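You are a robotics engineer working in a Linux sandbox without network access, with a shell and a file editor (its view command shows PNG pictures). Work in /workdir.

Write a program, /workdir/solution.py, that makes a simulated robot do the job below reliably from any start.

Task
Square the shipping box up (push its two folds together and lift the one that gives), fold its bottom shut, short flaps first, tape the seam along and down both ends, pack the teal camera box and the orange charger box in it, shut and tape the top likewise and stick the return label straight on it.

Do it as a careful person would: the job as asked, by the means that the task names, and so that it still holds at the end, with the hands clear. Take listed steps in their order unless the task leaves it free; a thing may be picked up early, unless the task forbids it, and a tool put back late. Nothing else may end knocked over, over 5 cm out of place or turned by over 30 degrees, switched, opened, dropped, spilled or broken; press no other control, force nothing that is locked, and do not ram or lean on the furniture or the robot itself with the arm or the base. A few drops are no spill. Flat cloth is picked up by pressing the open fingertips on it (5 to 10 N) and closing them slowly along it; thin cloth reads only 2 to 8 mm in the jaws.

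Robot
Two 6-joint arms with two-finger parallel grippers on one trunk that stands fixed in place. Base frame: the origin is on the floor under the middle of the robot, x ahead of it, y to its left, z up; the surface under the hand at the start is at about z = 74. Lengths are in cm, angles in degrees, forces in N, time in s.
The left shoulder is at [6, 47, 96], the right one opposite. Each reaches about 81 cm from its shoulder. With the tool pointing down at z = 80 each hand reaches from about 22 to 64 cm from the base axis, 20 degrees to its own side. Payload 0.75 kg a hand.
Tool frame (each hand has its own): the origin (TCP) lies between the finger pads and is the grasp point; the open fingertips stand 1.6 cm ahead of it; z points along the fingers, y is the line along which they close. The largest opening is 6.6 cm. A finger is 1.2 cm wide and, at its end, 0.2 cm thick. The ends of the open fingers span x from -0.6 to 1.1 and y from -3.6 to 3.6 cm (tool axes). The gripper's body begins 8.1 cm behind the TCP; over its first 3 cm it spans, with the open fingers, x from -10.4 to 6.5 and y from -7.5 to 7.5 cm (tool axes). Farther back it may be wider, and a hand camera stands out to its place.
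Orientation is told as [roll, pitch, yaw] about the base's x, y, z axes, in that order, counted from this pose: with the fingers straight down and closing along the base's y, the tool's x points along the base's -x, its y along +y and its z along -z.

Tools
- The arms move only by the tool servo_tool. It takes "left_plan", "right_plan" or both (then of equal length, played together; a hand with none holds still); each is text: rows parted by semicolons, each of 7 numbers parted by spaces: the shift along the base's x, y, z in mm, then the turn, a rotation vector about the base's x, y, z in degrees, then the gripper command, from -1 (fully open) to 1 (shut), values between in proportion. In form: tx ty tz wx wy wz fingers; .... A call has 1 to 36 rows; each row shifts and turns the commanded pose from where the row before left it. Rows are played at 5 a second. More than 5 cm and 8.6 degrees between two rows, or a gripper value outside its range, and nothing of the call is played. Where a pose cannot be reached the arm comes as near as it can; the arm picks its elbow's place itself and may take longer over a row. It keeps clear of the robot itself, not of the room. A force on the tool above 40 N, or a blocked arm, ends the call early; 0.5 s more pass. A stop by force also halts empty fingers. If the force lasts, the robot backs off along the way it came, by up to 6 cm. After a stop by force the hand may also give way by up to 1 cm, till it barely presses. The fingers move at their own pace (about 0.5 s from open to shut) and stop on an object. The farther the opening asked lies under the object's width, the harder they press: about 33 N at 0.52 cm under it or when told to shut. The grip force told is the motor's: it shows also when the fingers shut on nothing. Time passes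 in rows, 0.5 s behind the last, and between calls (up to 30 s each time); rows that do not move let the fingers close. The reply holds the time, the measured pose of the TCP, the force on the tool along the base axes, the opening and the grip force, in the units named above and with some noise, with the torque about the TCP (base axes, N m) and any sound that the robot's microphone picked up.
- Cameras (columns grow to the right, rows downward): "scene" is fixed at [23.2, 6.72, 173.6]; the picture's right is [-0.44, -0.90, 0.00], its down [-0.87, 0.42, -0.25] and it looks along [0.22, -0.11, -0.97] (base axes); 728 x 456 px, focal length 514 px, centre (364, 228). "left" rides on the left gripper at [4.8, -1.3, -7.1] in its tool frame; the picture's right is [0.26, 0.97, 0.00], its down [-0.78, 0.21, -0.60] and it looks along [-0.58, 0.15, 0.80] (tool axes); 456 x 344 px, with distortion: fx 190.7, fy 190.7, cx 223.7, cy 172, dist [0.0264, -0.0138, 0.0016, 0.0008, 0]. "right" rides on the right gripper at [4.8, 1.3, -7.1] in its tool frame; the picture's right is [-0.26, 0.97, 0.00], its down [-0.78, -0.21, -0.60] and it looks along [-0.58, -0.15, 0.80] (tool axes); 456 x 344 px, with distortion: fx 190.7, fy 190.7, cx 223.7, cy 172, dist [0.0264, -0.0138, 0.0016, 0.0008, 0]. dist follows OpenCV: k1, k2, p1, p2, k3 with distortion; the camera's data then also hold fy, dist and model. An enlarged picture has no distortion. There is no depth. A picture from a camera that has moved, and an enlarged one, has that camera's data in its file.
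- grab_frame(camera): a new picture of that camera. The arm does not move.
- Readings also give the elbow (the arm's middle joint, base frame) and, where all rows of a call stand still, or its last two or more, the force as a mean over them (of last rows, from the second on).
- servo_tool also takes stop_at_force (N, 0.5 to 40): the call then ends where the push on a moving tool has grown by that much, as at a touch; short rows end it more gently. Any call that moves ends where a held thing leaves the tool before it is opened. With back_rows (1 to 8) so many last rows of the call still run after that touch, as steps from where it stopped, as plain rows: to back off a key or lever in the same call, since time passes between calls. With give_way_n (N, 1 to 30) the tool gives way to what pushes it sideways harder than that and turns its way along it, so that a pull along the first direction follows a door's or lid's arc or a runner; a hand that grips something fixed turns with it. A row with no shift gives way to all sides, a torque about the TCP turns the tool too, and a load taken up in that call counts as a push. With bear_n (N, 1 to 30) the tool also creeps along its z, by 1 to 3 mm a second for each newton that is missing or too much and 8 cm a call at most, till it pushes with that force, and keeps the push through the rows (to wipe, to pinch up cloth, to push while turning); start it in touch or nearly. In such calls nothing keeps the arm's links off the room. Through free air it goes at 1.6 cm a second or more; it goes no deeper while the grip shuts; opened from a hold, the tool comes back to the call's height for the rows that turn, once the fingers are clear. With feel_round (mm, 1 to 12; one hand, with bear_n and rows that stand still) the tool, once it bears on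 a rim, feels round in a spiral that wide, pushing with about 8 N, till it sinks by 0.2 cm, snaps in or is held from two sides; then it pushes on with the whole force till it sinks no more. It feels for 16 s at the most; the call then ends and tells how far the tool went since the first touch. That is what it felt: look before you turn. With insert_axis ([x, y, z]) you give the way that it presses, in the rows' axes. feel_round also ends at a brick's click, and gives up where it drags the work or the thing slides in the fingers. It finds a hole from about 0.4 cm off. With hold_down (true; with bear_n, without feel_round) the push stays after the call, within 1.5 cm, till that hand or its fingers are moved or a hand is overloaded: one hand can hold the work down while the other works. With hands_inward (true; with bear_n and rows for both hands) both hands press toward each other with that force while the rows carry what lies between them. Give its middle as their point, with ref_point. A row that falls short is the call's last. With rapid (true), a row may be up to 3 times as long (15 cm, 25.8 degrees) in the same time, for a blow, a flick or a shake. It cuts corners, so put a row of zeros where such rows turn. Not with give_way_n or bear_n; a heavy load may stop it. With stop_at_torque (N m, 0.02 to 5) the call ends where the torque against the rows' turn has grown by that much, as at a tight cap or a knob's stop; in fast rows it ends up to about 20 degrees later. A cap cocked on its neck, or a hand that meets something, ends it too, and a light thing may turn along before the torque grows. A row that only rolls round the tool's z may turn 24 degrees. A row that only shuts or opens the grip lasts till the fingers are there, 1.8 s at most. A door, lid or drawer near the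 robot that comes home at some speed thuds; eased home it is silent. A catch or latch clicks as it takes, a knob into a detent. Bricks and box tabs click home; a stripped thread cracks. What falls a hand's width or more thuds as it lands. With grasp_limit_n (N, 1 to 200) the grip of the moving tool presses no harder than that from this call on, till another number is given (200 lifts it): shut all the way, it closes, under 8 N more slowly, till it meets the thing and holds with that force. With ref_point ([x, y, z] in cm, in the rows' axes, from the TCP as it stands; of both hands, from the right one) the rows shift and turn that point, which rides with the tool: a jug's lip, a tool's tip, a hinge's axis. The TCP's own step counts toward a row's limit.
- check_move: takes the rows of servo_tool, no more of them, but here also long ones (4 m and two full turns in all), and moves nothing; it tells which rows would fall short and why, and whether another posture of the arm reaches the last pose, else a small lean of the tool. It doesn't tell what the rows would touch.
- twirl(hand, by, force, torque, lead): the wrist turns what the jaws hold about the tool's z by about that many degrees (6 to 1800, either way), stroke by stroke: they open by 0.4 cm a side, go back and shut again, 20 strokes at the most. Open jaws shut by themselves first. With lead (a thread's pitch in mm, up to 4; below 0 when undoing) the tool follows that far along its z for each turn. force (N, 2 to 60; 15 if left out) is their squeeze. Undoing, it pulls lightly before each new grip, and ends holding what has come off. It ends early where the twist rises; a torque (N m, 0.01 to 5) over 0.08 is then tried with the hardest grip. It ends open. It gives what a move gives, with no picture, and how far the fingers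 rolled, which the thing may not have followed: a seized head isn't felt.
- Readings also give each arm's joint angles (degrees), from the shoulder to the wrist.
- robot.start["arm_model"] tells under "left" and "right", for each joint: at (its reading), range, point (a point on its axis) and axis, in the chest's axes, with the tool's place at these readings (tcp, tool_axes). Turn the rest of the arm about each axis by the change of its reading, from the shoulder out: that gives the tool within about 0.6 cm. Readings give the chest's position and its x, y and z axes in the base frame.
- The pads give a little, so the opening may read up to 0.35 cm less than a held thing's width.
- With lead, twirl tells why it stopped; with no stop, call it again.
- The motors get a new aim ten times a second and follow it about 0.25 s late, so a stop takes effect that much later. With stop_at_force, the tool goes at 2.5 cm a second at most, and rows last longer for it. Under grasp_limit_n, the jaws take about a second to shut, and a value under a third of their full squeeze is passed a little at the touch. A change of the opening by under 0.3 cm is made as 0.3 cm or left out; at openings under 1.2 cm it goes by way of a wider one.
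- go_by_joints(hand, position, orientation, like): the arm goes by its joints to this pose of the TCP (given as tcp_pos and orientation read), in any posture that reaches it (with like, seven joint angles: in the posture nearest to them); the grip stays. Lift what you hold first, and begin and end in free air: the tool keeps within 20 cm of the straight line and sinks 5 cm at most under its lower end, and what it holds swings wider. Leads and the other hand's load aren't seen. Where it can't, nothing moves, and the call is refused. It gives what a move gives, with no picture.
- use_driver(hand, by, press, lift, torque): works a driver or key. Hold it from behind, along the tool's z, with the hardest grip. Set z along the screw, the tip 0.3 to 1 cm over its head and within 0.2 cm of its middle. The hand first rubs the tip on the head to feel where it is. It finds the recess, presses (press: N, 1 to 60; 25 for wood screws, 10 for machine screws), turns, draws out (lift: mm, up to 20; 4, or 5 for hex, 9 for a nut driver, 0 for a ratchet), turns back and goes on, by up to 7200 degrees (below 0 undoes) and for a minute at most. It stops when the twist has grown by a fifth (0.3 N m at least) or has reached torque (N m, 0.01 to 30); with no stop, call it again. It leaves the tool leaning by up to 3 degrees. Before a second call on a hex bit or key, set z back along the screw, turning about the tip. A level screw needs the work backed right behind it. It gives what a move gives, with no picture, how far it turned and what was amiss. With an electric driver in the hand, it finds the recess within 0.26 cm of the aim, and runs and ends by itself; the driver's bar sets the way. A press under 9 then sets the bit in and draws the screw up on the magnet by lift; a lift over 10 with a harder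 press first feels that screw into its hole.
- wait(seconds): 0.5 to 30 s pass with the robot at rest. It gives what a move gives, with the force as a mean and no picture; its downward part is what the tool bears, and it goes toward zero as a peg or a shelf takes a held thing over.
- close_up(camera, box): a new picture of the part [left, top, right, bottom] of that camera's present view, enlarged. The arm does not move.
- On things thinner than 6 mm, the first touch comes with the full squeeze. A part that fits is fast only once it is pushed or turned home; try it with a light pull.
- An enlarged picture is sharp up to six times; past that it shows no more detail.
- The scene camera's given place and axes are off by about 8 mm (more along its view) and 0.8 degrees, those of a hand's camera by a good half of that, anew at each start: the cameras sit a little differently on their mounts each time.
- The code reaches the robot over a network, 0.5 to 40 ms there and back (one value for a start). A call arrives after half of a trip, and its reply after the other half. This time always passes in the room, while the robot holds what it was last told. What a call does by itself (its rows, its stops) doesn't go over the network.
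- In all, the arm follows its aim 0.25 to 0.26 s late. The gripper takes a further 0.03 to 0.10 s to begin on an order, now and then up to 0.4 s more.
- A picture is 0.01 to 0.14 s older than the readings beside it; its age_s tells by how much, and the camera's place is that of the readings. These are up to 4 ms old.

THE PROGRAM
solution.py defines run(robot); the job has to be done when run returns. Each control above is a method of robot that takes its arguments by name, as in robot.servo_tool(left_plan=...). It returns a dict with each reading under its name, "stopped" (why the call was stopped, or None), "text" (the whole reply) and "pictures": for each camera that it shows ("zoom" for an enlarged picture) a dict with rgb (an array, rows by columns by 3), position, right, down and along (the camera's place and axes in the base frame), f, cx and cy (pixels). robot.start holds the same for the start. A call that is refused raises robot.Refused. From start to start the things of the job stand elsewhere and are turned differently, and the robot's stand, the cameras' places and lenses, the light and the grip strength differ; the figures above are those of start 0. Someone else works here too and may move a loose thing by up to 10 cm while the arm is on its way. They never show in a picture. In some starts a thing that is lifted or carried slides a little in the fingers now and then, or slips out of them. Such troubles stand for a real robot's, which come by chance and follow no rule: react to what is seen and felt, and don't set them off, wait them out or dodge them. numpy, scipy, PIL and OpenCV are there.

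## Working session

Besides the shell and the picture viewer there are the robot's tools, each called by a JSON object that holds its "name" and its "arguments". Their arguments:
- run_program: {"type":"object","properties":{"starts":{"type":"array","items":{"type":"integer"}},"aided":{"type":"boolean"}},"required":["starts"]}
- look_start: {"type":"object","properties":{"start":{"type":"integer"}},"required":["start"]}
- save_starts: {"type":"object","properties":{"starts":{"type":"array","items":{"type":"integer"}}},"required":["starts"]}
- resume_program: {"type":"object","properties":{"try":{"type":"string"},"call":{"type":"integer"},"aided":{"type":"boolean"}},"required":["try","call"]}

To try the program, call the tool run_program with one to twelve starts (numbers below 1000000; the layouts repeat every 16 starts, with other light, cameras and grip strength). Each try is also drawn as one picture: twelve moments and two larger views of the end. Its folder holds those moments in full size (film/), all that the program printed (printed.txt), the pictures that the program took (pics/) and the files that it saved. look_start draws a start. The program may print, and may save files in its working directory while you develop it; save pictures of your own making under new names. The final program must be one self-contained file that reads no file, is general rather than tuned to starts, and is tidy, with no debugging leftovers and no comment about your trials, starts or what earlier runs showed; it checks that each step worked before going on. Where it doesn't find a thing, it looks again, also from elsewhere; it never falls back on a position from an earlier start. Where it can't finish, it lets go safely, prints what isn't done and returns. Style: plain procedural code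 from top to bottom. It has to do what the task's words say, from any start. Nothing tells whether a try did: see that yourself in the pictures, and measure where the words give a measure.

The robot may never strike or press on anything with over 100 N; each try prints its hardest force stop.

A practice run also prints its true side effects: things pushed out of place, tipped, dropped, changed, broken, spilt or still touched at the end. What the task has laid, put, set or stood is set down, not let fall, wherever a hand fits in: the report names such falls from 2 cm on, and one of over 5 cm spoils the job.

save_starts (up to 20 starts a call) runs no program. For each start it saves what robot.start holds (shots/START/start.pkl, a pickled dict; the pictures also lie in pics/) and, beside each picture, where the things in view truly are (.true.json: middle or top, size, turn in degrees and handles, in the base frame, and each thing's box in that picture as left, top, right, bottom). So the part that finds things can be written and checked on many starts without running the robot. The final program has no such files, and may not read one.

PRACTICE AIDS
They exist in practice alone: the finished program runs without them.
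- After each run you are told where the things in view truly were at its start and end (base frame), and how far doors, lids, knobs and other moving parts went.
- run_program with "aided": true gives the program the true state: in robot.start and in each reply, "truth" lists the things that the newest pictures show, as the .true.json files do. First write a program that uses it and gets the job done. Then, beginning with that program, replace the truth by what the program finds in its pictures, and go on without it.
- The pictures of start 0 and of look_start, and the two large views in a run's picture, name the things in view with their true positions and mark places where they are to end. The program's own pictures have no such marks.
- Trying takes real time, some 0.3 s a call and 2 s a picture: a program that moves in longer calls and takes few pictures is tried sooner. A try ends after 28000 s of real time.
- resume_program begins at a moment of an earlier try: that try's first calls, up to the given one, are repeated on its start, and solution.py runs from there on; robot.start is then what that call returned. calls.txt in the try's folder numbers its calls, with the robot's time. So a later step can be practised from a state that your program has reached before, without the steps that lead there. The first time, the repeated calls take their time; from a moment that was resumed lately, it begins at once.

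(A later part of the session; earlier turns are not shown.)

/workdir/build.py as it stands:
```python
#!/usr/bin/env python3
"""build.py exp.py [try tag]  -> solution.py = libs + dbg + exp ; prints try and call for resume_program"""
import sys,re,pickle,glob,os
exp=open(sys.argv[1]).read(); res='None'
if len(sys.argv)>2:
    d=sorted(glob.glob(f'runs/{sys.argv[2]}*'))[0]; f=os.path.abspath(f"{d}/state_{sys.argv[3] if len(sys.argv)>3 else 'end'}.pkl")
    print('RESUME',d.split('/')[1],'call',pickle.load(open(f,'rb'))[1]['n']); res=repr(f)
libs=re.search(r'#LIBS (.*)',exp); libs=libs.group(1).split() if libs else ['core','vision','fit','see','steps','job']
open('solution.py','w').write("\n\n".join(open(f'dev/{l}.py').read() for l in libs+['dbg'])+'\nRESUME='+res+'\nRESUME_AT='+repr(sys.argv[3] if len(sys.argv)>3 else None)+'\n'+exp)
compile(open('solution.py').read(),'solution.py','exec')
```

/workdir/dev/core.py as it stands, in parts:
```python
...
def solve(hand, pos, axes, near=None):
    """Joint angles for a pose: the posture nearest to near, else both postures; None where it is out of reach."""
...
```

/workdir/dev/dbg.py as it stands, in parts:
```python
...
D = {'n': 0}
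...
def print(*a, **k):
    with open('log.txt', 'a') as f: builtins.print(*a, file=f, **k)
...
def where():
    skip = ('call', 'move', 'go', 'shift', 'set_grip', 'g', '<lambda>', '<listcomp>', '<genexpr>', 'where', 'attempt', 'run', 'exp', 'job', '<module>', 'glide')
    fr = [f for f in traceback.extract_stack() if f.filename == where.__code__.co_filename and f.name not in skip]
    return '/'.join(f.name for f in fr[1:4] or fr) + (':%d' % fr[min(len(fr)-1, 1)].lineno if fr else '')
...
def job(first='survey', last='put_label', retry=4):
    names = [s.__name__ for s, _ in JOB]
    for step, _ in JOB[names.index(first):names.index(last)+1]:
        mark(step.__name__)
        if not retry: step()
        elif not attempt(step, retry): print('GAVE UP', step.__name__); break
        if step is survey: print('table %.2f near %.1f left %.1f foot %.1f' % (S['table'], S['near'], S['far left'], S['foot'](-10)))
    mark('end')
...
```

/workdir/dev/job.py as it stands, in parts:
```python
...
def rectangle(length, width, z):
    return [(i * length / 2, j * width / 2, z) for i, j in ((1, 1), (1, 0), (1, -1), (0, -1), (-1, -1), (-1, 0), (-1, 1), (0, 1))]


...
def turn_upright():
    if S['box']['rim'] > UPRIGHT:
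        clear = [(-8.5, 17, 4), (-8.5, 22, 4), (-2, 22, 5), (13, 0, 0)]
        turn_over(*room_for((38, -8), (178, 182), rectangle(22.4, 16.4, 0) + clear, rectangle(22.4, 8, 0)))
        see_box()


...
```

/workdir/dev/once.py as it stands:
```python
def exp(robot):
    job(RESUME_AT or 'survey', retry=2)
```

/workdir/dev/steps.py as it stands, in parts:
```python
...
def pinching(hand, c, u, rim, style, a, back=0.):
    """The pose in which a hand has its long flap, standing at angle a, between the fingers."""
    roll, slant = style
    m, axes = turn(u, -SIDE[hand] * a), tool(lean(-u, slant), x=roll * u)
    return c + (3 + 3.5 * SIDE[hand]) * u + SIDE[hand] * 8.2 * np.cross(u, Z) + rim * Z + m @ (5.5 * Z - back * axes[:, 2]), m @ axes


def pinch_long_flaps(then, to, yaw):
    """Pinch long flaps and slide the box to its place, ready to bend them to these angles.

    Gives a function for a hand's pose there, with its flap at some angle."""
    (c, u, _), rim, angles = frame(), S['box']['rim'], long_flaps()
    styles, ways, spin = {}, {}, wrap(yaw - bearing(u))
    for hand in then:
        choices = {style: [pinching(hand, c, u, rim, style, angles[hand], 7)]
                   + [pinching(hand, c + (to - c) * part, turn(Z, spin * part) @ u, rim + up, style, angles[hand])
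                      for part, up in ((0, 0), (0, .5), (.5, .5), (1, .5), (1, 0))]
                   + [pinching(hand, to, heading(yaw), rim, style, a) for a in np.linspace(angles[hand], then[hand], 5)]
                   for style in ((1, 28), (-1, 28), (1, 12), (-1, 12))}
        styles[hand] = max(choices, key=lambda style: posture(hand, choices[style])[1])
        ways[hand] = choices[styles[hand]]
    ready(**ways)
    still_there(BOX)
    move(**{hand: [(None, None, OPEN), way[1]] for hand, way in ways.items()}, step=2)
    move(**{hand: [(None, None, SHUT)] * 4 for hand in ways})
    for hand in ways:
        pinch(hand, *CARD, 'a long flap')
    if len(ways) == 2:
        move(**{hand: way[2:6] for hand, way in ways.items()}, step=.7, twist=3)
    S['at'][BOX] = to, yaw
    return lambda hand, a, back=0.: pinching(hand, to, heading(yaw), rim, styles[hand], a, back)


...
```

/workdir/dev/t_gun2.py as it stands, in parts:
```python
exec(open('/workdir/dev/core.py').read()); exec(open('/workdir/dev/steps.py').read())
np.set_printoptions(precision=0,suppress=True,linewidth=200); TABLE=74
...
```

```bash
cd /workdir && cat > /tmp/pre.py <<'E'
_p=posture
def posture(hand,way):
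    r=_p(hand,way)
    if 'pinch_long' in where() and 'ready' not in where(): 
        q=r[0]; qs=[]
        for p in way:
            q=solve(hand,p[0],p[1],q) if q is not None else None; qs.append(99 if q is None else abs(q[4]))
        D['o']=D.get('o','')+f" {hand[0]}{r[1]:.0f}/{min(qs):.0f}"
    return r
_pl=pinch_long_flaps
def pinch_long_flaps(*a):
    r=_pl(*a); print('merit',D.pop('o')); return r
E
PRE="$(cat /tmp/pre.py)" python3 dry.py 9 2 3 1 8| grep "merit\|==" | cut -c1-150
```

```text
== 9 t=1191  39.0 -7.0 96 | 42.0 -7.0 90 | 39.5 -10.5 84 | 39.0 -6.0 83 | 41.5 -6.0 160 | 41.5 -6.0 160 | 42.0 -11.0 174 | 34.5 -9.5 178 | 36.0 0.0 18
  merit  r16/57 r16/57 r-3/70 r-3/70 l-34/8 l-34/8 l21/31 l-12/31
  merit  l-22/13 l-22/13 l3/19 l-82/19 r18/9 r18/9 r15/25 r-71/25
  merit  l12/9 l19/9 l39/16 l17/16 r11/3 r-41/3 r41/23 r28/23
== 2 t=1193  40.0 -12.0 96 | 40.0 -12.0 102 | 40.0 -12.0 98 | 39.0 -6.0 83 | 42.0 -6.0 160 | 42.0 -6.0 160 | 42.0 -11.0 174 | 40.5 -14.5 178 | 39.8 -1
  merit  r16/57 r16/57 r-3/70 r-3/70 l-34/8 l-34/8 l21/31 l-12/31
  merit  l-41/12 l-41/12 l-99/99 l-99/99 r-20/8 r-20/8 r21/29 r-66/29
  merit  l28/8 l28/8 l37/20 l16/20 r27/5 r4/5 r41/28 r31/28
== 3 t=1138  43.5 -3.0 96 | 43.5 -3.0 96 | 43.5 -3.0 96 | 39.0 -6.0 83 | 42.0 -6.0 160 | 42.0 -6.0 160 | 42.0 -11.0 174 | 40.0 -8.0 178 | 40.5 1.0 180
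  merit  r16/57 r16/57 r-3/70 r-3/70 l-34/8 l-34/8 l20/31 l-12/31
  merit  l-17/9 l-17/9 l12/23 l-75/23 r-35/11 r-35/11 r19/28 r-64/28
  merit  l23/5 l23/5 l39/21 l23/21 r29/6 r-4/6 r41/28 r28/28
== 1 t=1180  43.5 -3.0 96 | 44.5 -3.0 102 | 44.5 -3.0 98 | 39.0 -6.0 83 | 43.0 -6.0 160 | 43.0 -6.0 160 | 45.5 -11.0 174 | 45.0 -8.0 178 | 45.2 3.0 18
  merit  r15/57 r15/57 r-99/72 r-99/72 l-10/11 l-27/11 l8/35 l-11/35
  merit  l-2/7 l-2/7 l19/28 l-69/28 r-22/13 r-84/13 r22/31 r-54/31
  merit  l31/3 l20/3 l39/26 l23/26 r33/8 r4/8 r40/32 r26/32
== 8 t=1212  39.5 -11.5 96 | 39.0 -12.0 102 | 39.0 -12.5 98 | 36.5 -6.0 83 | 42.0 -6.0 160 | 42.0 -6.0 160 | 42.0 -11.0 174 | 37.0 -8.0 178 | 35.0 1.0
  merit  r16/57 r16/57 r-3/70 r-3/70 l-34/8 l-34/8 l21/31 l-12/31
  merit  l-20/13 l-20/13 l1/18 l-83/18 r-18/10 r-18/10 r13/24 r-72/24
  merit  l22/9 l19/9 l37/16 l16/16 r6/3 r-33/3 r40/22 r26/22
```

```bash
cd /workdir && python3 - <<'E'
p='/workdir/dev/steps.py'; s=open(p).read()
s=s.replace("for style in ((1, 28), (-1, 28), (1, 12), (-1, 12))}","for style in ((1, 28), (-1, 28), (1, 12), (-1, 12), (1, 18), (1, 6), (1, 42))}")
open(p,'w').write(s)
p='/workdir/dev/job.py'; s=open(p).read()
s=s.replace("rectangle(22.4, 16.4, 0) + clear, rectangle(22.4, 8, 0)))","rectangle(22.4, 16.4, 0) + clear, rectangle(17, 8, 0), [(10.7, 8.2, 35.4)]))")
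open(p,'w').write(s)
E
python3 build.py dev/once.py;PRE="$(cat /tmp/pre.py)" python3 dry.py 9 2 8 0 13 7| sed 's/\[0\] tape [01][^g]*grip 30//g' | grep -v "^ *$" | sed 's/slide_flat[^;]*;//g' | cut -c1-250
```

```text
== 9 t=1195  39.0 -7.0 96 | 42.0 -7.0 90 | 39.5 -10.5 84 | 39.0 -6.0 83 | 41.5 -6.0 160 | 41.5 -6.0 160 | 42.0 -11.0 174 | 34.5 -9.5 178 | 36.0 0.0 180 | 42.0 -11.5 174
  merit  r16/57 r16/57 r-3/70 r-3/70 r5/64 r-99/75 r28/51 l-34/8 l-34/8 l21/31 l-12/31 l15/22 l12/39 l5/14
  merit  l-22/13 l-22/13 l3/19 l-82/19 l-30/13 l15/27 l18/30 r18/9 r18/9 r15/25 r-71/25 r0/18 r22/33 r13/22
  merit  l12/9 l19/9 l39/16 l17/16 l39/9 l38/25 l25/20 r11/3 r-41/3 r41/23 r28/23 r39/15 r41/32 r38/17
     crack_walls: R other arm 1.7; crack_walls: L other arm 1.5; push_folds: L table 0.2
== 2 t=1197  40.0 -12.0 96 | 40.0 -12.0 102 | 40.0 -12.0 98 | 39.0 -6.0 83 | 42.0 -6.0 160 | 42.0 -6.0 160 | 42.0 -11.0 174 | 37.5 -11.0 182 | 39.8 -1.5 180 | 44.0 -11.5 174
  merit  r16/57 r16/57 r-3/70 r-3/70 r5/64 r-99/75 r28/51 l-34/8 l-34/8 l21/31 l-12/31 l15/22 l12/39 l5/14
  merit  l-41/12 l-41/12 l8/22 l-76/22 l-9/16 l15/29 l17/26 r-20/8 r-20/8 r21/29 r-66/29 r10/21 r26/37 r7/18
  merit  l28/8 l28/8 l37/20 l16/20 l37/12 l37/28 l36/18 r27/5 r4/5 r41/28 r31/28 r40/19 r41/36 r37/15
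     push_folds: L table 0.2; fold_short_flaps: R other arm 2.0
== 8 t=1213  39.5 -11.5 96 | 39.0 -12.0 102 | 39.0 -12.5 98 | 36.5 -6.0 83 | 42.0 -6.0 160 | 42.0 -6.0 160 | 42.0 -11.0 174 | 37.0 -8.0 178 | 35.0 1.0 180 | 44.0 -11.5 174
  merit  r16/57 r16/57 r-3/70 r-3/70 r5/64 r-99/75 r28/51 l-34/8 l-34/8 l21/31 l-12/31 l15/22 l12/39 l5/14
  merit  l-20/13 l-20/13 l1/18 l-83/18 l-39/12 l15/26 l13/31 r-18/10 r-18/10 r13/24 r-72/24 r-2/17 r21/31 r14/24
  merit  l22/9 l19/9 l37/16 l16/16 l38/8 l37/24 l22/18 r6/3 r-33/3 r40/22 r26/22 r38/14 r41/31 r36/15
     crack_walls: L other arm 1.6; push_folds: L table 0.2; fold_short_flaps: R other arm 2.0
== 0 t=1214  41.5 -8.5 96 | 41.5 -8.5 96 | 41.5 -8.5 96 | 39.0 -6.0 83 | 42.0 -6.0 160 | 42.0 -6.0 160 | 42.0 -11.0 174 | 37.0 -8.5 178 | 36.0 1.0 180 | 44.0 -11.5 174
  merit  r16/57 r16/57 r-3/70 r-3/70 r5/64 r-99/75 r28/51 l-34/8 l-34/8 l21/31 l-12/31 l15/22 l12/39 l5/14
  merit  l-26/12 l-26/12 l3/19 l-82/19 l-32/13 l16/27 l18/30 r2/10 r2/10 r14/25 r-71/25 r1/18 r22/32 r13/23
  merit  l23/8 l19/8 l38/17 l14/17 l38/9 l37/25 l25/18 r12/3 r-33/3 r41/23 r27/23 r38/15 r41/32 r37/15
     push_folds: L table 0.2; fold_short_flaps: R other arm 2.0
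== 13 t=1181  43.5 -4.0 96 | 44.5 -4.0 96 | 44.5 -4.0 96 | 39.0 -6.0 83 | 42.0 -6.0 160 | 42.0 -6.0 160 | 43.5 -11.0 174 | 41.0 -8.0 178 | 43.0 1.0 180 | 44.0 -11.5 174
  merit  r16/57 r16/57 r-99/70 r-99/70 r4/65 r-99/76 r28/50 l-21/9 l-28/9 l16/32 l-12/32 l17/24 l5/41 l1/12
  merit  l31/8 l13/8 l16/25 l-71/25 l0/17 l23/33 l13/22 r-28/12 r-88/12 r22/30 r-59/30 r13/23 r27/38 r1/16
  merit  l30/3 l30/3 l40/24 l23/24 l40/15 l39/32 l37/18 r33/7 r5/7 r41/30 r28/30 r41/22 r41/39 r39/15
      crack_walls: R table 0.8; push_folds: L table 0.2; fold_short_flaps: R other arm 2.0
== 7 t=1186  43.5 -3.0 96 | 43.5 -3.0 96 | 43.5 -3.0 96 | 39.0 -6.0 83 | 42.0 -6.0 160 | 42.0 -6.0 160 | 42.0 -11.0 174 | 38.0 -8.0 178 | 40.6 1.0 180 | 44.0 -11.5 174
  merit  r16/57 r16/57 r-3/70 r-3/70 r6/64 r-99/75 r28/51 l-34/8 l-34/8 l21/31 l-12/31 l15/22 l12/39 l5/14
  merit  l-16/9 l-16/9 l12/23 l-75/23 l-8/15 l21/31 l15/25 r-36/11 r-36/11 r20/28 r-63/28 r10/21 r25/36 r6/18
  merit  l23/5 l23/5 l39/21 l23/21 l39/13 l39/30 l38/18 r30/6 r-4/6 r41/28 r28/28 r40/20 r42/36 r38/15
      crack_walls: R table 0.8; push_folds: L table 0.2; fold_short_flaps: R other arm 2.0
```

```bash
cd /workdir && python3 - <<'E'
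p='/workdir/dev/steps.py'; s=open(p).read()
s=s.replace("for style in ((1, 28), (-1, 28), (1, 12), (-1, 12), (1, 18), (1, 6), (1, 42))}","for style in ((1, 12), (1, 6), (1, 28), (-1, 28))}")
s=s.replace("styles[hand] = max(choices, key=lambda style: posture(hand, choices[style])[1])","styles[hand] = max(choices, key=lambda style: min(posture(hand, choices[style])[1], 14))")
open(p,'w').write(s)
E
python3 build.py dev/once.py; ./d 0 9 10 12 15 1 | sed 's/\[0\] tape [01][^g]*grip 30//g'; ./bk c
```

```text
 0 t=1207      slide_flat/ slide_flat/ spread_long_flaps/pinch_long_flaps: L other arm 1.6 
 9 t=1189      slide_flat/ slide_flat/ crack_walls: R other arm 1.7; crack_walls: L other arm 1.5; spread_long_flaps/pinch_long_flaps: L other arm 1.7 
 10 t=1121      slide_flat/ spread_long_flaps/pinch_long_flaps: L other arm 1.6 
 12 t=1153      slide_flat/ crack_walls: R table 0.8; spread_long_flaps/pinch_long_flaps: L other arm 1.6 
 15 t=1172      slide_flat/ spread_long_flaps/pinch_long_flaps: L other arm 1.6 
 1 t=1180      slide_flat/ slide_flat/let_go: L body 17.3; slide_flat/ crack_walls: R table 0.7;  
```

```bash
cd /workdir && sed -i 's/(3 + 3.5 \* SIDE\[hand\]) \* u/(2.8 + 4 * SIDE[hand]) * u/' dev/steps.py && python3 build.py dev/once.py; PRE="$(cat /tmp/pre.py)" python3 dry.py 0 1 13| sed 's/\[0\] tape [01][^g]*grip 30//g' | grep -v "^ *$" | sed 's/slide_flat[^;]*;//g' | cut -c1-250
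```

```text
== 0 t=1207  41.5 -8.5 96 | 41.5 -8.5 96 | 41.5 -8.5 96 | 39.0 -6.0 83 | 42.0 -6.0 160 | 42.0 -6.0 160 | 42.0 -11.0 174 | 37.0 -8.5 178 | 36.0 1.0 180 | 44.0 -11.5 174
  merit  r-7/70 r-99/76 r16/57 r16/57 l22/30 l13/39 l-37/7 l-37/7
  merit  l2/19 l15/26 l-24/13 l-24/13 r15/25 r22/32 r20/10 r20/10
  merit  l38/16 l37/25 l23/9 l19/9 r41/24 r41/32 r16/4 r-31/4
     push_folds: L table 0.2; fold_short_flaps: R other arm 2.0
== 1 t=1179  43.5 -3.0 96 | 44.5 -3.0 102 | 44.5 -3.0 98 | 39.0 -6.0 83 | 43.0 -6.0 160 | 43.0 -6.0 160 | 45.5 -11.0 174 | 42.5 -8.0 178 | 45.2 3.0 180 | 45.5 -11.5 174
  merit  r-99/72 r-99/78 r15/57 r15/57 l10/34 l-7/43 l-11/11 l-27/11
  merit  l19/27 l20/36 l3/7 l3/7 r23/31 r15/39 r-20/13 r-83/13
  merit  l39/26 l37/35 l31/3 l23/3 r40/32 r39/41 r33/9 r5/9
      crack_walls: R table 0.7; push_folds: L table 0.2; fold_short_flaps: R other arm 2.0
== 13 t=1175  43.5 -4.0 96 | 44.5 -4.0 96 | 44.5 -4.0 96 | 39.0 -6.0 83 | 42.0 -6.0 160 | 42.0 -6.0 160 | 43.5 -11.0 174 | 41.0 -8.0 178 | 43.0 1.0 180 | 44.0 -11.5 174
  merit  r-99/71 r-99/77 r16/57 r16/57 l17/32 l7/40 l-23/9 l-28/9
  merit  l16/25 l22/33 l24/8 l24/8 r22/31 r27/38 r-23/13 r-87/13
  merit  l40/23 l39/32 l29/3 l29/3 r41/31 r41/39 r34/7 r7/7
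      crack_walls: R table 0.8; push_folds: L table 0.2; fold_short_flaps: R other arm 2.0
```

{"name": "run_program", "arguments": {"starts": [16,26,28,31,9,8], "aided": true}}

```text
start 16: the program ran to its end; ended at 761 s after 404 calls; force stops 0; side effects: none; picture: runs/118_start16/film.png
truly, at the start (base frame, cm): shipping box middle [41.5, -11.5, 74.2], turned -90.0 degrees; teal camera box middle [43.1, 11.0, 76.1], turned -116.0 degrees; shipping box inside top [37.0, -11.5, 82.3], turned -90.0 degrees; orange charger box middle [31.7, 22.7, 75.7], turned 161.0 degrees; return label middle [53.9, 17.5, 81.5], turned -90.0 degrees; shipping box left bottom flap middle [32.8, -8.5, 74.8], turned to 0.0 degrees (shut 90.0, open 0.0); shipping box front bottom flap middle [32.4, -11.5, 74.2], turned to 0.0 degrees (shut 90.0, open 0.0); shipping box left wall middle [41.5, -8.5, 74.8], turned to 2.0 degrees (shut 90.0, open 0.0); shipping box back bottom flap middle [32.4, -27.5, 75.1], turned to 0.0 degrees (shut 90.0, open 0.0); shipping box back wall middle [41.5, -27.5, 75.1], turned to 178.0 degrees (shut 90.0, open 0.0); shipping box left top flap middle [50.2, -8.5, 74.8], turned to 0.0 degrees (shut 90.0, open 0.0); label feeder middle [56.5, 17.5, 77.7], turned -90.0 degrees; shipping box front top flap middle [50.6, -11.5, 74.2], turned to 0.0 degrees (shut 90.0, open 0.0); shipping box back top flap middle [50.6, -27.5, 75.1], turned to 0.0 degrees (shut 90.0, open 0.0); shipping box leaflet middle [73.5, -15.5, 87.3], turned -90.0 degrees
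truly, at the end (base frame, cm): shipping box middle [28.8, -10.5, 87.1], turned -6.0 degrees; teal camera box middle [43.9, 32.4, 76.1], turned 90.0 degrees; shipping box inside top [29.6, -2.3, 91.6], turned -6.0 degrees; orange charger box middle [35.7, 27.8, 75.7], turned 90.0 degrees; return label middle [53.9, 17.5, 81.5], turned -90.0 degrees; shipping box front bottom flap middle [28.8, -10.6, 96.3], turned to -1.4 degrees (shut 90.0, open 0.0); shipping box back bottom flap middle [32.0, 9.7, 92.8], turned to -82.1 degrees (shut 90.0, open 0.0); shipping box right bottom flap middle [40.4, -3.4, 95.8], turned to 13.8 degrees (shut 90.0, open 0.0); shipping box left bottom flap middle [21.5, -1.7, 95.0], turned to 37.6 degrees (shut 90.0, open 0.0); shipping box back wall middle [31.6, 5.6, 87.1], turned to 94.2 degrees (shut 90.0, open 0.0); shipping box right wall middle [41.3, -3.6, 87.1], turned to 85.8 degrees (shut 90.0, open 0.0); shipping box left wall middle [19.1, -1.2, 87.1], turned to 85.8 degrees (shut 90.0, open 0.0); shipping box front top flap middle [28.8, -10.4, 78.0], turned to 0.9 degrees (shut 90.0, open 0.0); shipping box back top flap middle [31.6, 5.5, 78.0], turned to 1.5 degrees (shut 90.0, open 0.0); shipping box right top flap middle [41.3, -3.6, 78.4], turned to 0.1 degrees (shut 90.0, open 0.0); label feeder middle [56.5, 17.5, 77.7], turned -90.0 degrees
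truly, parts that move: shipping box left bottom flap turns from 90 (shut) to 0 (open) degrees: 0 at the start, -3.2 to 47.6 on the way, 37.6 at the end; shipping box front bottom flap turns from 90 (shut) to 0 (open) degrees: 0 at the start, -1.5 to 0.4 on the way, -1.4 at the end; shipping box left wall turns from 90 (shut) to 0 (open) degrees: 2 at the start, 2 to 132 on the way, 85.8 at the end; shipping box back bottom flap turns from 90 (shut) to 0 (open) degrees: 0 at the start, -151.9 to 0 on the way, -82.1 at the end; shipping box back wall turns from 90 (shut) to 0 (open) degrees: 178 at the start, 48 to 178 on the way, 94.2 at the end; shipping box left top flap turns from 90 (shut) to 0 (open) degrees: 0 at the start, 0 to 0 on the way, 0 at the end; shipping box front top flap turns from 90 (shut) to 0 (open) degrees: 0 at the start, -3.1 to 1.8 on the way, 0.9 at the end; shipping box back top flap turns from 90 (shut) to 0 (open) degrees: 0 at the start, -0.8 to 9.1 on the way, 1.5 at the end

start 26: the program ran to its end; ended at 1467 s after 689 calls; force stops 0; side effects: none; picture: runs/118_start26/film.png
truly, at the start (base frame, cm): shipping box middle [36.6, -3.7, 74.2], turned -82.0 degrees; teal camera box middle [41.8, 31.0, 76.1], turned -112.0 degrees; shipping box inside top [32.2, -4.3, 82.3], turned -82.0 degrees; orange charger box middle [32.7, 27.7, 75.7], turned -89.0 degrees; return label middle [57.7, 27.4, 81.5], turned -110.0 degrees; shipping box left bottom flap middle [27.5, -1.9, 74.8], turned to 0.0 degrees (shut 90.0, open 0.0); shipping box front bottom flap middle [27.5, -4.9, 74.2], turned to 0.0 degrees (shut 90.0, open 0.0); shipping box left wall middle [36.2, -0.7, 74.8], turned to 2.0 degrees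 (shut 90.0, open 0.0); shipping box left top flap middle [44.8, 0.5, 74.8], turned to 0.0 degrees (shut 90.0, open 0.0); shipping box back bottom flap middle [29.7, -20.8, 75.1], turned to 0.0 degrees (shut 90.0, open 0.0); shipping box front top flap middle [45.6, -2.5, 74.2], turned to 0.0 degrees (shut 90.0, open 0.0); shipping box back wall middle [38.8, -19.5, 75.1], turned to 178.0 degrees (shut 90.0, open 0.0); label feeder middle [60.2, 26.5, 77.7], turned -110.0 degrees; shipping box back top flap middle [47.8, -18.3, 75.1], turned to 0.0 degrees (shut 90.0, open 0.0)
truly, at the end (base frame, cm): shipping box middle [42.4, -18.6, 79.2], turned 174.0 degrees; teal camera box middle [37.9, -10.7, 76.8], turned -96.0 degrees; shipping box inside top [43.3, -10.5, 74.8], turned 174.0 degrees; orange charger box middle [44.4, -11.3, 76.2], turned 84.0 degrees; return label middle [42.6, -14.3, 84.5], turned -96.0 degrees; shipping box front top flap middle [42.9, -14.6, 84.3], turned to 90.2 degrees (shut 90.0, open 0.0); shipping box right top flap middle [36.4, -9.8, 83.9], turned to 89.9 degrees (shut 90.0, open 0.0); shipping box left top flap middle [50.6, -11.3, 83.7], turned to 93.1 degrees (shut 90.0, open 0.0); shipping box back top flap middle [44.1, -6.5, 84.3], turned to 90.0 degrees (shut 90.0, open 0.0); red tape gun middle [43.8, -43.8, 76.9], turned 13.0 degrees; shipping box right wall middle [32.4, -9.2, 79.2], turned to 91.1 degrees (shut 90.0, open 0.0); shipping box front bottom flap middle [42.9, -14.6, 74.2], turned to 90.0 degrees (shut 90.0, open 0.0); shipping box left wall middle [54.6, -11.8, 79.2], turned to 91.1 degrees (shut 90.0, open 0.0)
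truly, parts that move: shipping box left bottom flap turns from 90 (shut) to 0 (open) degrees: 0 at the start, -0.9 to 143 on the way, 89.7 at the end; shipping box front bottom flap turns from 90 (shut) to 0 (open) degrees: 0 at the start, -1.8 to 90.5 on the way, 90 at the end; shipping box left wall turns from 90 (shut) to 0 (open) degrees: 2 at the start, 2 to 133.5 on the way, 91.1 at the end; shipping box left top flap turns from 90 (shut) to 0 (open) degrees: 0 at the start, -0.3 to 153.2 on the way, 93.1 at the end; shipping box back bottom flap turns from 90 (shut) to 0 (open) degrees: 0 at the start, -149.7 to 90.4 on the way, 90 at the end; shipping box front top flap turns from 90 (shut) to 0 (open) degrees: 0 at the start, -34.4 to 90.6 on the way, 90.2 at the end; shipping box back wall turns from 90 (shut) to 0 (open) degrees: 178 at the start, 46.5 to 178 on the way, 88.9 at the end; shipping box back top flap turns from 90 (shut) to 0 (open) degrees: 0 at the start, -33.7 to 90.3 on the way, 90 at the end

start 28: the program ran to its end; ended at 1481 s after 755 calls; force stops 0; side effects: return label is still touched; picture: runs/118_start28/film.png
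truly, at the start (base frame, cm): shipping box middle [42.8, -7.9, 74.2], turned -67.0 degrees; teal camera box middle [47.2, 17.7, 76.1], turned -53.0 degrees; shipping box inside top [38.7, -9.7, 82.3], turned -67.0 degrees; orange charger box middle [36.1, 14.1, 75.7], turned -79.0 degrees; return label middle [62.1, 20.9, 81.5], turned -83.0 degrees; shipping box left bottom flap middle [33.6, -8.6, 74.8], turned to 0.0 degrees (shut 90.0, open 0.0); shipping box front bottom flap middle [34.4, -11.5, 74.2], turned to 0.0 degrees (shut 90.0, open 0.0); shipping box left wall middle [41.6, -5.1, 74.8], turned to 2.0 degrees (shut 90.0, open 0.0); shipping box back bottom flap middle [40.7, -26.2, 75.1], turned to 0.0 degrees (shut 90.0, open 0.0); shipping box back wall middle [49.1, -22.6, 75.1], turned to 178.0 degrees (shut 90.0, open 0.0); shipping box left top flap middle [49.6, -1.7, 74.8], turned to 0.0 degrees (shut 90.0, open 0.0); shipping box front top flap middle [51.2, -4.3, 74.2], turned to 0.0 degrees (shut 90.0, open 0.0); shipping box back top flap middle [57.5, -18.9, 75.1], turned to 0.0 degrees (shut 90.0, open 0.0); label feeder middle [64.7, 21.2, 77.7], turned -83.0 degrees
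truly, at the end (base frame, cm): shipping box middle [44.3, -19.6, 79.2], turned 176.0 degrees; teal camera box middle [39.2, -11.9, 76.8], turned -94.0 degrees; shipping box inside top [44.8, -11.4, 74.8], turned 176.0 degrees; orange charger box middle [45.8, -12.3, 76.2], turned -94.0 degrees; return label middle [30.1, 15.3, 114.8], turned 173.0 degrees; shipping box right top flap middle [37.8, -11.0, 83.9], turned to 90.0 degrees (shut 90.0, open 0.0); shipping box front top flap middle [44.6, -15.5, 84.3], turned to 90.2 degrees (shut 90.0, open 0.0); shipping box right wall middle [33.8, -10.7, 79.2], turned to 90.7 degrees (shut 90.0, open 0.0); shipping box back top flap middle [45.3, -7.3, 84.3], turned to 90.3 degrees (shut 90.0, open 0.0); shipping box left top flap middle [52.1, -11.8, 83.9], turned to 90.0 degrees (shut 90.0, open 0.0)
truly, parts that move: shipping box left bottom flap turns from 90 (shut) to 0 (open) degrees: 0 at the start, -1.4 to 139.6 on the way, 89.7 at the end; shipping box front bottom flap turns from 90 (shut) to 0 (open) degrees: 0 at the start, -1.7 to 90.4 on the way, 90 at the end; shipping box left wall turns from 90 (shut) to 0 (open) degrees: 2 at the start, 2 to 135 on the way, 90.7 at the end; shipping box back bottom flap turns from 90 (shut) to 0 (open) degrees: 0 at the start, -155.3 to 90.3 on the way, 90 at the end; shipping box back wall turns from 90 (shut) to 0 (open) degrees: 178 at the start, 45 to 178 on the way, 89.3 at the end; shipping box left top flap turns from 90 (shut) to 0 (open) degrees: 0 at the start, -0.3 to 147.3 on the way, 90 at the end; shipping box front top flap turns from 90 (shut) to 0 (open) degrees: 0 at the start, -35.4 to 90.3 on the way, 90.2 at the end; shipping box back top flap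 turns from 90 (shut) to 0 (open) degrees: 0 at the start, -34 to 90.3 on the way, 90.3 at the end

start 31: the program ran to its end; ended at 1586 s after 795 calls; force stops 0; side effects: none; picture: runs/118_start31/film.png
truly, at the start (base frame, cm): shipping box middle [39.2, -9.6, 74.2], turned -105.0 degrees; teal camera box middle [40.7, 11.2, 76.1], turned -122.0 degrees; shipping box inside top [34.9, -8.4, 82.3], turned -105.0 degrees; orange charger box middle [31.2, 20.5, 75.7], turned -86.0 degrees; return label middle [51.7, 19.3, 81.5], turned -84.0 degrees; shipping box left bottom flap middle [31.6, -4.4, 74.8], turned to 0.0 degrees (shut 90.0, open 0.0); shipping box front bottom flap middle [30.4, -7.2, 74.2], turned to 0.0 degrees (shut 90.0, open 0.0); shipping box left wall middle [40.0, -6.7, 74.8], turned to 2.0 degrees (shut 90.0, open 0.0); shipping box back bottom flap middle [26.2, -22.6, 75.1], turned to 0.0 degrees (shut 90.0, open 0.0); shipping box back wall middle [35.0, -25.0, 75.1], turned to 178.0 degrees (shut 90.0, open 0.0); shipping box left top flap middle [48.4, -9.0, 74.8], turned to 0.0 degrees (shut 90.0, open 0.0); shipping box front top flap middle [48.0, -12.0, 74.2], turned to 0.0 degrees (shut 90.0, open 0.0); shipping box back top flap middle [43.8, -27.4, 75.1], turned to 0.0 degrees (shut 90.0, open 0.0); label feeder middle [54.3, 19.6, 77.7], turned -84.0 degrees; shipping box leaflet middle [74.2, -9.4, 87.3], turned -87.0 degrees
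truly, at the end (base frame, cm): shipping box middle [41.9, -19.1, 79.2], turned 174.0 degrees; teal camera box middle [37.2, -11.6, 76.8], turned -96.0 degrees; shipping box inside top [42.8, -11.0, 74.8], turned 174.0 degrees; orange charger box middle [44.0, -12.0, 76.2], turned -95.0 degrees; return label middle [42.3, -15.0, 84.5], turned -96.0 degrees; shipping box front top flap middle [42.4, -15.1, 84.3], turned to 90.2 degrees (shut 90.0, open 0.0); shipping box right top flap middle [35.9, -10.4, 83.9], turned to 89.9 degrees (shut 90.0, open 0.0); shipping box left top flap middle [50.1, -11.7, 83.8], turned to 91.5 degrees (shut 90.0, open 0.0); shipping box back top flap middle [43.7, -6.9, 84.3], turned to 90.0 degrees (shut 90.0, open 0.0); shipping box right wall middle [31.9, -9.8, 79.2], turned to 91.5 degrees (shut 90.0, open 0.0); red tape gun middle [45.5, -48.7, 76.9], turned 30.0 degrees; shipping box front bottom flap middle [42.4, -15.1, 74.2], turned to 90.0 degrees (shut 90.0, open 0.0); shipping box left wall middle [54.2, -12.2, 79.2], turned to 91.5 degrees (shut 90.0, open 0.0); label feeder middle [54.3, 19.6, 77.7], turned -84.0 degrees
truly, parts that move: shipping box left bottom flap turns from 90 (shut) to 0 (open) degrees: 0 at the start, -0.2 to 142.2 on the way, 89.7 at the end; shipping box front bottom flap turns from 90 (shut) to 0 (open) degrees: 0 at the start, -2.1 to 90.3 on the way, 90 at the end; shipping box left wall turns from 90 (shut) to 0 (open) degrees: 2 at the start, 2 to 133.3 on the way, 91.5 at the end; shipping box back bottom flap turns from 90 (shut) to 0 (open) degrees: 0 at the start, -146.3 to 90.3 on the way, 90 at the end; shipping box back wall turns from 90 (shut) to 0 (open) degrees: 178 at the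 start, 46.7 to 178 on the way, 88.5 at the end; shipping box left top flap turns from 90 (shut) to 0 (open) degrees: 0 at the start, -0.4 to 150.7 on the way, 91.5 at the end; shipping box front top flap turns from 90 (shut) to 0 (open) degrees: 0 at the start, -34.3 to 90.4 on the way, 90.2 at the end; shipping box back top flap turns from 90 (shut) to 0 (open) degrees: 0 at the start, -35 to 90.3 on the way, 90 at the end

start 9: the program ran to its end; ended at 477 s after 323 calls; force stops 0; side effects: parcel front bottom is still touched; picture: runs/118_start9/film.png
truly, at the start (base frame, cm): shipping box middle [36.7, -11.5, 74.2], turned -85.0 degrees; teal camera box middle [40.5, 18.5, 76.1], turned -85.0 degrees; shipping box inside top [32.2, -11.9, 82.3], turned -85.0 degrees; orange charger box middle [29.1, 12.0, 75.7], turned 62.0 degrees; return label middle [50.8, 15.2, 81.5], turned -116.0 degrees; label feeder middle [53.1, 14.0, 77.7], turned -116.0 degrees; shipping box left bottom flap middle [27.7, -9.3, 74.8], turned to 0.0 degrees (shut 90.0, open 0.0); shipping box left wall middle [36.4, -8.5, 74.8], turned to 2.0 degrees (shut 90.0, open 0.0); shipping box front bottom flap middle [27.6, -12.3, 74.2], turned to 0.0 degrees (shut 90.0, open 0.0); shipping box back bottom flap middle [29.0, -28.2, 75.1], turned to 0.0 degrees (shut 90.0, open 0.0); shipping box back wall middle [38.1, -27.4, 75.1], turned to 178.0 degrees (shut 90.0, open 0.0); shipping box left top flap middle [45.1, -7.7, 74.8], turned to 0.0 degrees (shut 90.0, open 0.0); shipping box front top flap middle [45.8, -10.7, 74.2], turned to 0.0 degrees (shut 90.0, open 0.0); shipping box back top flap middle [47.2, -26.6, 75.1], turned to 0.0 degrees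 (shut 90.0, open 0.0); shipping box leaflet middle [65.9, -16.6, 87.3], turned -90.0 degrees
truly, at the end (base frame, cm): shipping box middle [40.9, -12.1, 74.2], turned -89.0 degrees; teal camera box middle [37.0, 27.9, 76.1], turned -89.0 degrees; shipping box inside top [36.4, -12.2, 82.3], turned -89.0 degrees; orange charger box middle [45.8, 30.7, 75.7], turned -90.0 degrees; return label middle [50.8, 15.2, 81.5], turned -116.0 degrees; shipping box back bottom flap middle [34.4, -28.2, 78.8], turned to -65.5 degrees (shut 90.0, open 0.0); shipping box front bottom flap middle [31.8, -12.3, 74.2], turned to 0.0 degrees (shut 90.0, open 0.0); shipping box right bottom flap middle [32.5, -31.3, 74.5], turned to 0.4 degrees (shut 90.0, open 0.0); shipping box back wall middle [41.2, -28.1, 75.1], turned to 178.0 degrees (shut 90.0, open 0.0); shipping box left bottom flap middle [32.1, -9.3, 74.8], turned to 0.0 degrees (shut 90.0, open 0.0); shipping box left wall middle [40.9, -9.1, 74.8], turned to 2.0 degrees (shut 90.0, open 0.0); shipping box right wall middle [41.3, -31.1, 74.4], turned to 2.0 degrees (shut 90.0, open 0.0); shipping box front top flap middle [50.0, -11.9, 74.2], turned to 0.1 degrees (shut 90.0, open 0.0); shipping box left top flap middle [49.6, -8.9, 74.8], turned to 0.1 degrees (shut 90.0, open 0.0); shipping box back top flap middle [50.3, -27.9, 75.2], turned to -1.1 degrees (shut 90.0, open 0.0); shipping box leaflet middle [66.5, -16.4, 87.3], turned -88.0 degrees
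truly, parts that move: shipping box left bottom flap turns from 90 (shut) to 0 (open) degrees: 0 at the start, 0 to 0 on the way, 0 at the end; shipping box left wall turns from 90 (shut) to 0 (open) degrees: 2 at the start, 2 to 2 on the way, 2 at the end; shipping box front bottom flap turns from 90 (shut) to 0 (open) degrees: 0 at the start, 0 to 0.3 on the way, 0 at the end; shipping box back bottom flap turns from 90 (shut) to 0 (open) degrees: 0 at the start, -146.6 to 0.5 on the way, -65.5 at the end; shipping box back wall turns from 90 (shut) to 0 (open) degrees: 178 at the start, 178 to 178 on the way, 178 at the end; shipping box left top flap turns from 90 (shut) to 0 (open) degrees: 0 at the start, 0 to 0.1 on the way, 0.1 at the end; shipping box front top flap turns from 90 (shut) to 0 (open) degrees: 0 at the start, 0 to 0.2 on the way, 0.1 at the end; shipping box back top flap turns from 90 (shut) to 0 (open) degrees: 0 at the start, -1.8 to 0 on the way, -1.1 at the end

start 8: the program ran to its end; ended at 441 s after 277 calls; force stops 0; side effects: parcel front bottom is still touched; picture: runs/118_start8/film.png
truly, at the start (base frame, cm): shipping box middle [41.5, -21.5, 74.2], turned -90.0 degrees; teal camera box middle [39.5, 7.5, 76.1], turned -90.0 degrees; shipping box inside top [37.0, -21.5, 82.3], turned -90.0 degrees; orange charger box middle [31.6, 2.5, 75.7], turned -109.0 degrees; return label middle [53.9, 7.5, 81.5], turned -90.0 degrees; shipping box back wall middle [41.5, -37.5, 75.1], turned to 178.0 degrees (shut 90.0, open 0.0); shipping box back bottom flap middle [32.4, -37.5, 75.1], turned to 0.0 degrees (shut 90.0, open 0.0); shipping box back top flap middle [50.6, -37.5, 75.1], turned to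 0.0 degrees (shut 90.0, open 0.0); shipping box left wall middle [41.5, -18.5, 74.8], turned to 2.0 degrees (shut 90.0, open 0.0); shipping box front bottom flap middle [32.4, -21.5, 74.2], turned to 0.0 degrees (shut 90.0, open 0.0); shipping box front top flap middle [50.6, -21.5, 74.2], turned to 0.0 degrees (shut 90.0, open 0.0); shipping box left bottom flap middle [32.8, -18.5, 74.8], turned to 0.0 degrees (shut 90.0, open 0.0); shipping box left top flap middle [50.2, -18.5, 74.8], turned to 0.0 degrees (shut 90.0, open 0.0); shipping box leaflet middle [73.5, -25.5, 87.3], turned -90.0 degrees; red tape gun middle [44.5, -60.5, 76.9], turned 10.0 degrees; label feeder middle [56.5, 7.5, 77.7], turned -90.0 degrees
truly, at the end (base frame, cm): shipping box middle [40.9, -12.0, 74.2], turned -81.0 degrees; teal camera box middle [36.5, 28.2, 76.1], turned -90.0 degrees; shipping box inside top [36.5, -12.6, 82.3], turned -81.0 degrees; orange charger box middle [44.6, 28.1, 75.7], turned -90.0 degrees; return label middle [53.9, 7.5, 81.5], turned -90.0 degrees; shipping box back bottom flap middle [36.5, -28.8, 78.7], turned to -62.7 degrees (shut 90.0, open 0.0); shipping box front bottom flap middle [31.9, -13.3, 74.2], turned to 0.0 degrees (shut 90.0, open 0.0); shipping box right bottom flap middle [35.1, -32.1, 74.5], turned to 0.3 degrees (shut 90.0, open 0.0); shipping box back wall middle [43.3, -27.8, 75.1], turned to 178.0 degrees (shut 90.0, open 0.0); shipping box left bottom flap middle [31.8, -10.3, 74.8], turned to 0.1 degrees (shut 90.0, open 0.0); shipping box left wall middle [40.5, -9.0, 74.8], turned to 2.0 degrees (shut 90.0, open 0.0); shipping box right wall middle [43.8, -30.8, 74.4], turned to 2.0 degrees (shut 90.0, open 0.0); shipping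 box front top flap middle [50.0, -10.6, 74.2], turned to 0.1 degrees (shut 90.0, open 0.0); shipping box back top flap middle [52.3, -26.4, 75.1], turned to 0.0 degrees (shut 90.0, open 0.0); shipping box left top flap middle [49.1, -7.7, 74.8], turned to 0.1 degrees (shut 90.0, open 0.0); label feeder middle [56.5, 7.5, 77.7], turned -90.0 degrees
truly, parts that move: shipping box back wall turns from 90 (shut) to 0 (open) degrees: 178 at the start, 178 to 178 on the way, 178 at the end; shipping box back bottom flap turns from 90 (shut) to 0 (open) degrees: 0 at the start, -141 to 0.4 on the way, -62.7 at the end; shipping box back top flap turns from 90 (shut) to 0 (open) degrees: 0 at the start, 0 to 0 on the way, 0 at the end; shipping box left wall turns from 90 (shut) to 0 (open) degrees: 2 at the start, 2 to 2 on the way, 2 at the end; shipping box front bottom flap turns from 90 (shut) to 0 (open) degrees: 0 at the start, 0 to 0.3 on the way, 0 at the end; shipping box front top flap turns from 90 (shut) to 0 (open) degrees: 0 at the start, 0 to 0.2 on the way, 0.1 at the end; shipping box left bottom flap turns from 90 (shut) to 0 (open) degrees: 0 at the start, 0 to 0.3 on the way, 0.1 at the end; shipping box left top flap turns from 90 (shut) to 0 (open) degrees: 0 at the start, 0 to 0.1 on the way, 0.1 at the end
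```

```bash
cd /workdir; for n in 16 9 8; do ./s 118_start$n/ 32 150 | grep -v "^MARK"; done
```

```text
== 118_start16
[100] saw slr 42.2 -10.8 90 q=0.32/0.97 w3 f0 0 0 0 | T c=41.5 -11.5 74.2 y-90 t0
[135] saw slr 41.1 -9.1 99 q=0.32/0.93 w3 f0 0 -3 0 | T c=40.5 -9.5 74.2 y-81 t0
[168] saw sr 41.2 -8.7 98 q=0.31/0.76 w3 f0 0 3 0 | T c=40.7 -9.2 74.2 y-82 t0 wL=2
[199] saw slr 42.2 -8.4 102 q=0.31/0.97 w3 f0 0 -87 0 | T c=41.6 -8.9 74.2 y-78 t0 bK=-86
[235] saw slr 41.8 -8.6 103 q=0.27/0.93 w14 f0 0 -87 0 | T c=41.2 -9.1 74.2 y-78 t0 bK=-86 bR=-1
[264] saw slr 42.7 -11.6 98 q=0.23/0.94 w34 f0 0 -87 0 | T c=42.1 -12.1 74.2 y-81 t0 bK=-86 bR=-1 wL=31
[300] saw slr 43.1 -11.8 98 q=0.29/0.96 w76 f0 0 -78 0 | T c=42.3 -12.4 74.2 y-83 t0 bK=-82 bR=-0 wL=76
[319] saw slr 38.9 -6.4 84 q=0.34/0.90 w82 f-3 -3 -81 0 | T c=30.6 -4.4 87.1 y-97 t90 bK=-82 tF=1 wL=81
[336] saw slr 42.2 -7.2 165 q=0.43/0.90 w84 f-3 -3 -81 3 | T c=38.8 -15.4 87.1 y-16 t90 bK=-82 tF=1 wL=85
[357] saw slr 42.1 -5.7 159 q=0.39/0.91 w90 f-3 9 -81 15 | T c=38.7 -13.9 87.1 y-22 t90 bK=-82 bL=13 bR=13 tF=-0 wL=90
[378] saw slr 36.1 -3.6 164 q=0.37/0.84 w86 f-3 36 -81 15 | T c=32.9 -11.8 87.1 y-16 t90 bF=-1 bK=-82 bL=38 bR=15 tF=2 tK=2 wL=86
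Trouble: a short flap has sprung up
[384] saw slr 36.1 -3.7 164 q=0.38/0.91 w86 f-3 36 -81 15 | T c=32.9 -11.8 87.1 y-16 t90 bF=-1 bK=-82 bL=38 bR=15 tF=2 tK=2 wL=86
[403] saw slr 30.5 -2.0 175 q=0.38/0.85 w86 f-3 39 -84 12 | T c=28.8 -10.5 87.1 y-6 t90 bF=-1 bK=-82 bL=38 bR=14 tF=1 tK=2 wL=86
Trouble: a short flap has sprung up
GAVE UP fold_bottom_short_flaps
== 118_start9
[50] >> stopped in row 6 (left hand): the held thing left the tool; the commanded pose is now the measured one @ set_aside/move_item:1596
Trouble: stopped in row 6 (left hand): the held thing left the tool; the commanded pose is now the measured one
[122] saw slr 36.0 -10.9 95 q=0.30/0.96 w3 f0 0 0 0 | T c=36.7 -11.5 74.2 y-85 t0
[155] saw sr 38.9 -11.4 95 q=0.28/0.75 w3 f0 0 3 0 | T c=39.7 -12.0 74.2 y-86 t0 wL=2
Trouble: the hand met nothing
[183] saw slr 39.1 -11.2 95 q=0.31/0.96 w3 f0 0 0 0 | T c=39.7 -11.8 74.2 y-86 t0
[214] saw sr 40.1 -11.1 92 q=0.27/0.74 w3 f0 0 3 0 | T c=40.7 -11.8 74.2 y-89 t0 wL=2
[245] saw slr 41.2 -10.8 97 q=0.33/0.98 w3 f0 0 -75 0 | T c=41.9 -11.5 74.2 y-84 t0 bK=-73 tK=-1
[280] saw slr 40.4 -11.5 91 q=0.32/0.93 w3 f0 0 -72 0 | T c=41.0 -12.1 74.2 y-90 t0 bK=-73 tK=-1
Trouble: the fingers missed the flap
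[305] saw slr 40.5 -11.5 92 q=0.31/0.95 w3 f0 0 -63 0 | T c=40.9 -12.1 74.2 y-89 t0 bK=-66 tK=-1
Trouble: the fingers missed the flap
GAVE UP square_up
== 118_start8
[101] saw slr 40.4 -21.7 89 q=0.32/0.88 w3 f0 0 -3 0 | T c=41.5 -21.5 74.2 y-90 t0 wL=2
[137] saw slr 36.5 -4.7 109 q=0.33/0.92 w3 f0 0 -6 0 | T c=37.5 -4.6 74.2 y-70 t0
[164] saw sr 36.4 -4.8 109 q=0.30/0.76 w3 f0 0 -9 0 | T c=37.5 -4.6 74.2 y-70 t0 wL=2
[193] saw slr 37.5 -4.3 114 q=0.32/0.96 w3 f0 0 -75 0 | T c=38.6 -4.2 74.2 y-65 t0 bK=-73
[228] saw slr 39.4 -11.5 100 q=0.32/0.88 w3 f0 0 -75 0 | T c=40.4 -11.3 74.2 y-79 t0 bK=-73
Trouble: the fingers missed the flap
[257] saw slr 40.1 -12.0 98 q=0.33/0.91 w3 f0 0 -63 0 | T c=41.0 -11.9 74.2 y-82 t0 bK=-63
Trouble: the fingers missed the flap
GAVE UP square_up
```

```bash
cd /workdir && for n in 26 28 31; do echo == $n; grep -E "Trouble|>>|tape [01]|label_|GAVE|MISS|still" runs/118_start$n/log.txt | grep -v "heard: snap @" | cut -c1-150; done
```

```text
== 26
[382] tape 1 [(3, 0), (11, 0), (1, 1)] grip 33
[623] tape 1 [(2, 0), (11, 0), (2, 2)] grip 33
[646] label_waits True q=0.43
[658] label_waits False q=0.46
[688] label_on_box 0.0 q=0.53
== 28
[440] tape 1 [(2, 0), (12, 0), (1, 1)] grip 26
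[653] >> heard: snap, rip @ tape/use_gun/tape_seam:1774
[682] tape 1 [(3, 0), (12, 0), (2, 2)] grip 26
[705] label_waits True q=0.45
[717] label_waits True q=0.42
Trouble: the label has not come off
[733] label_waits False q=0.28
[754] label_on_box None q=0.21
Trouble: the label does not show on the box
GAVE UP put_label
== 31
[492] tape 1 [(3, 0), (12, 0), (1, 1)] grip 33
[729] >> heard: snap, rip @ tape/use_gun/tape_seam:1774
[731] tape 1 [(3, 0), (12, 0), (2, 2)] grip 33
[754] label_waits True q=0.48
[766] label_waits False q=0.43
[794] label_on_box 0.0 q=0.57
```

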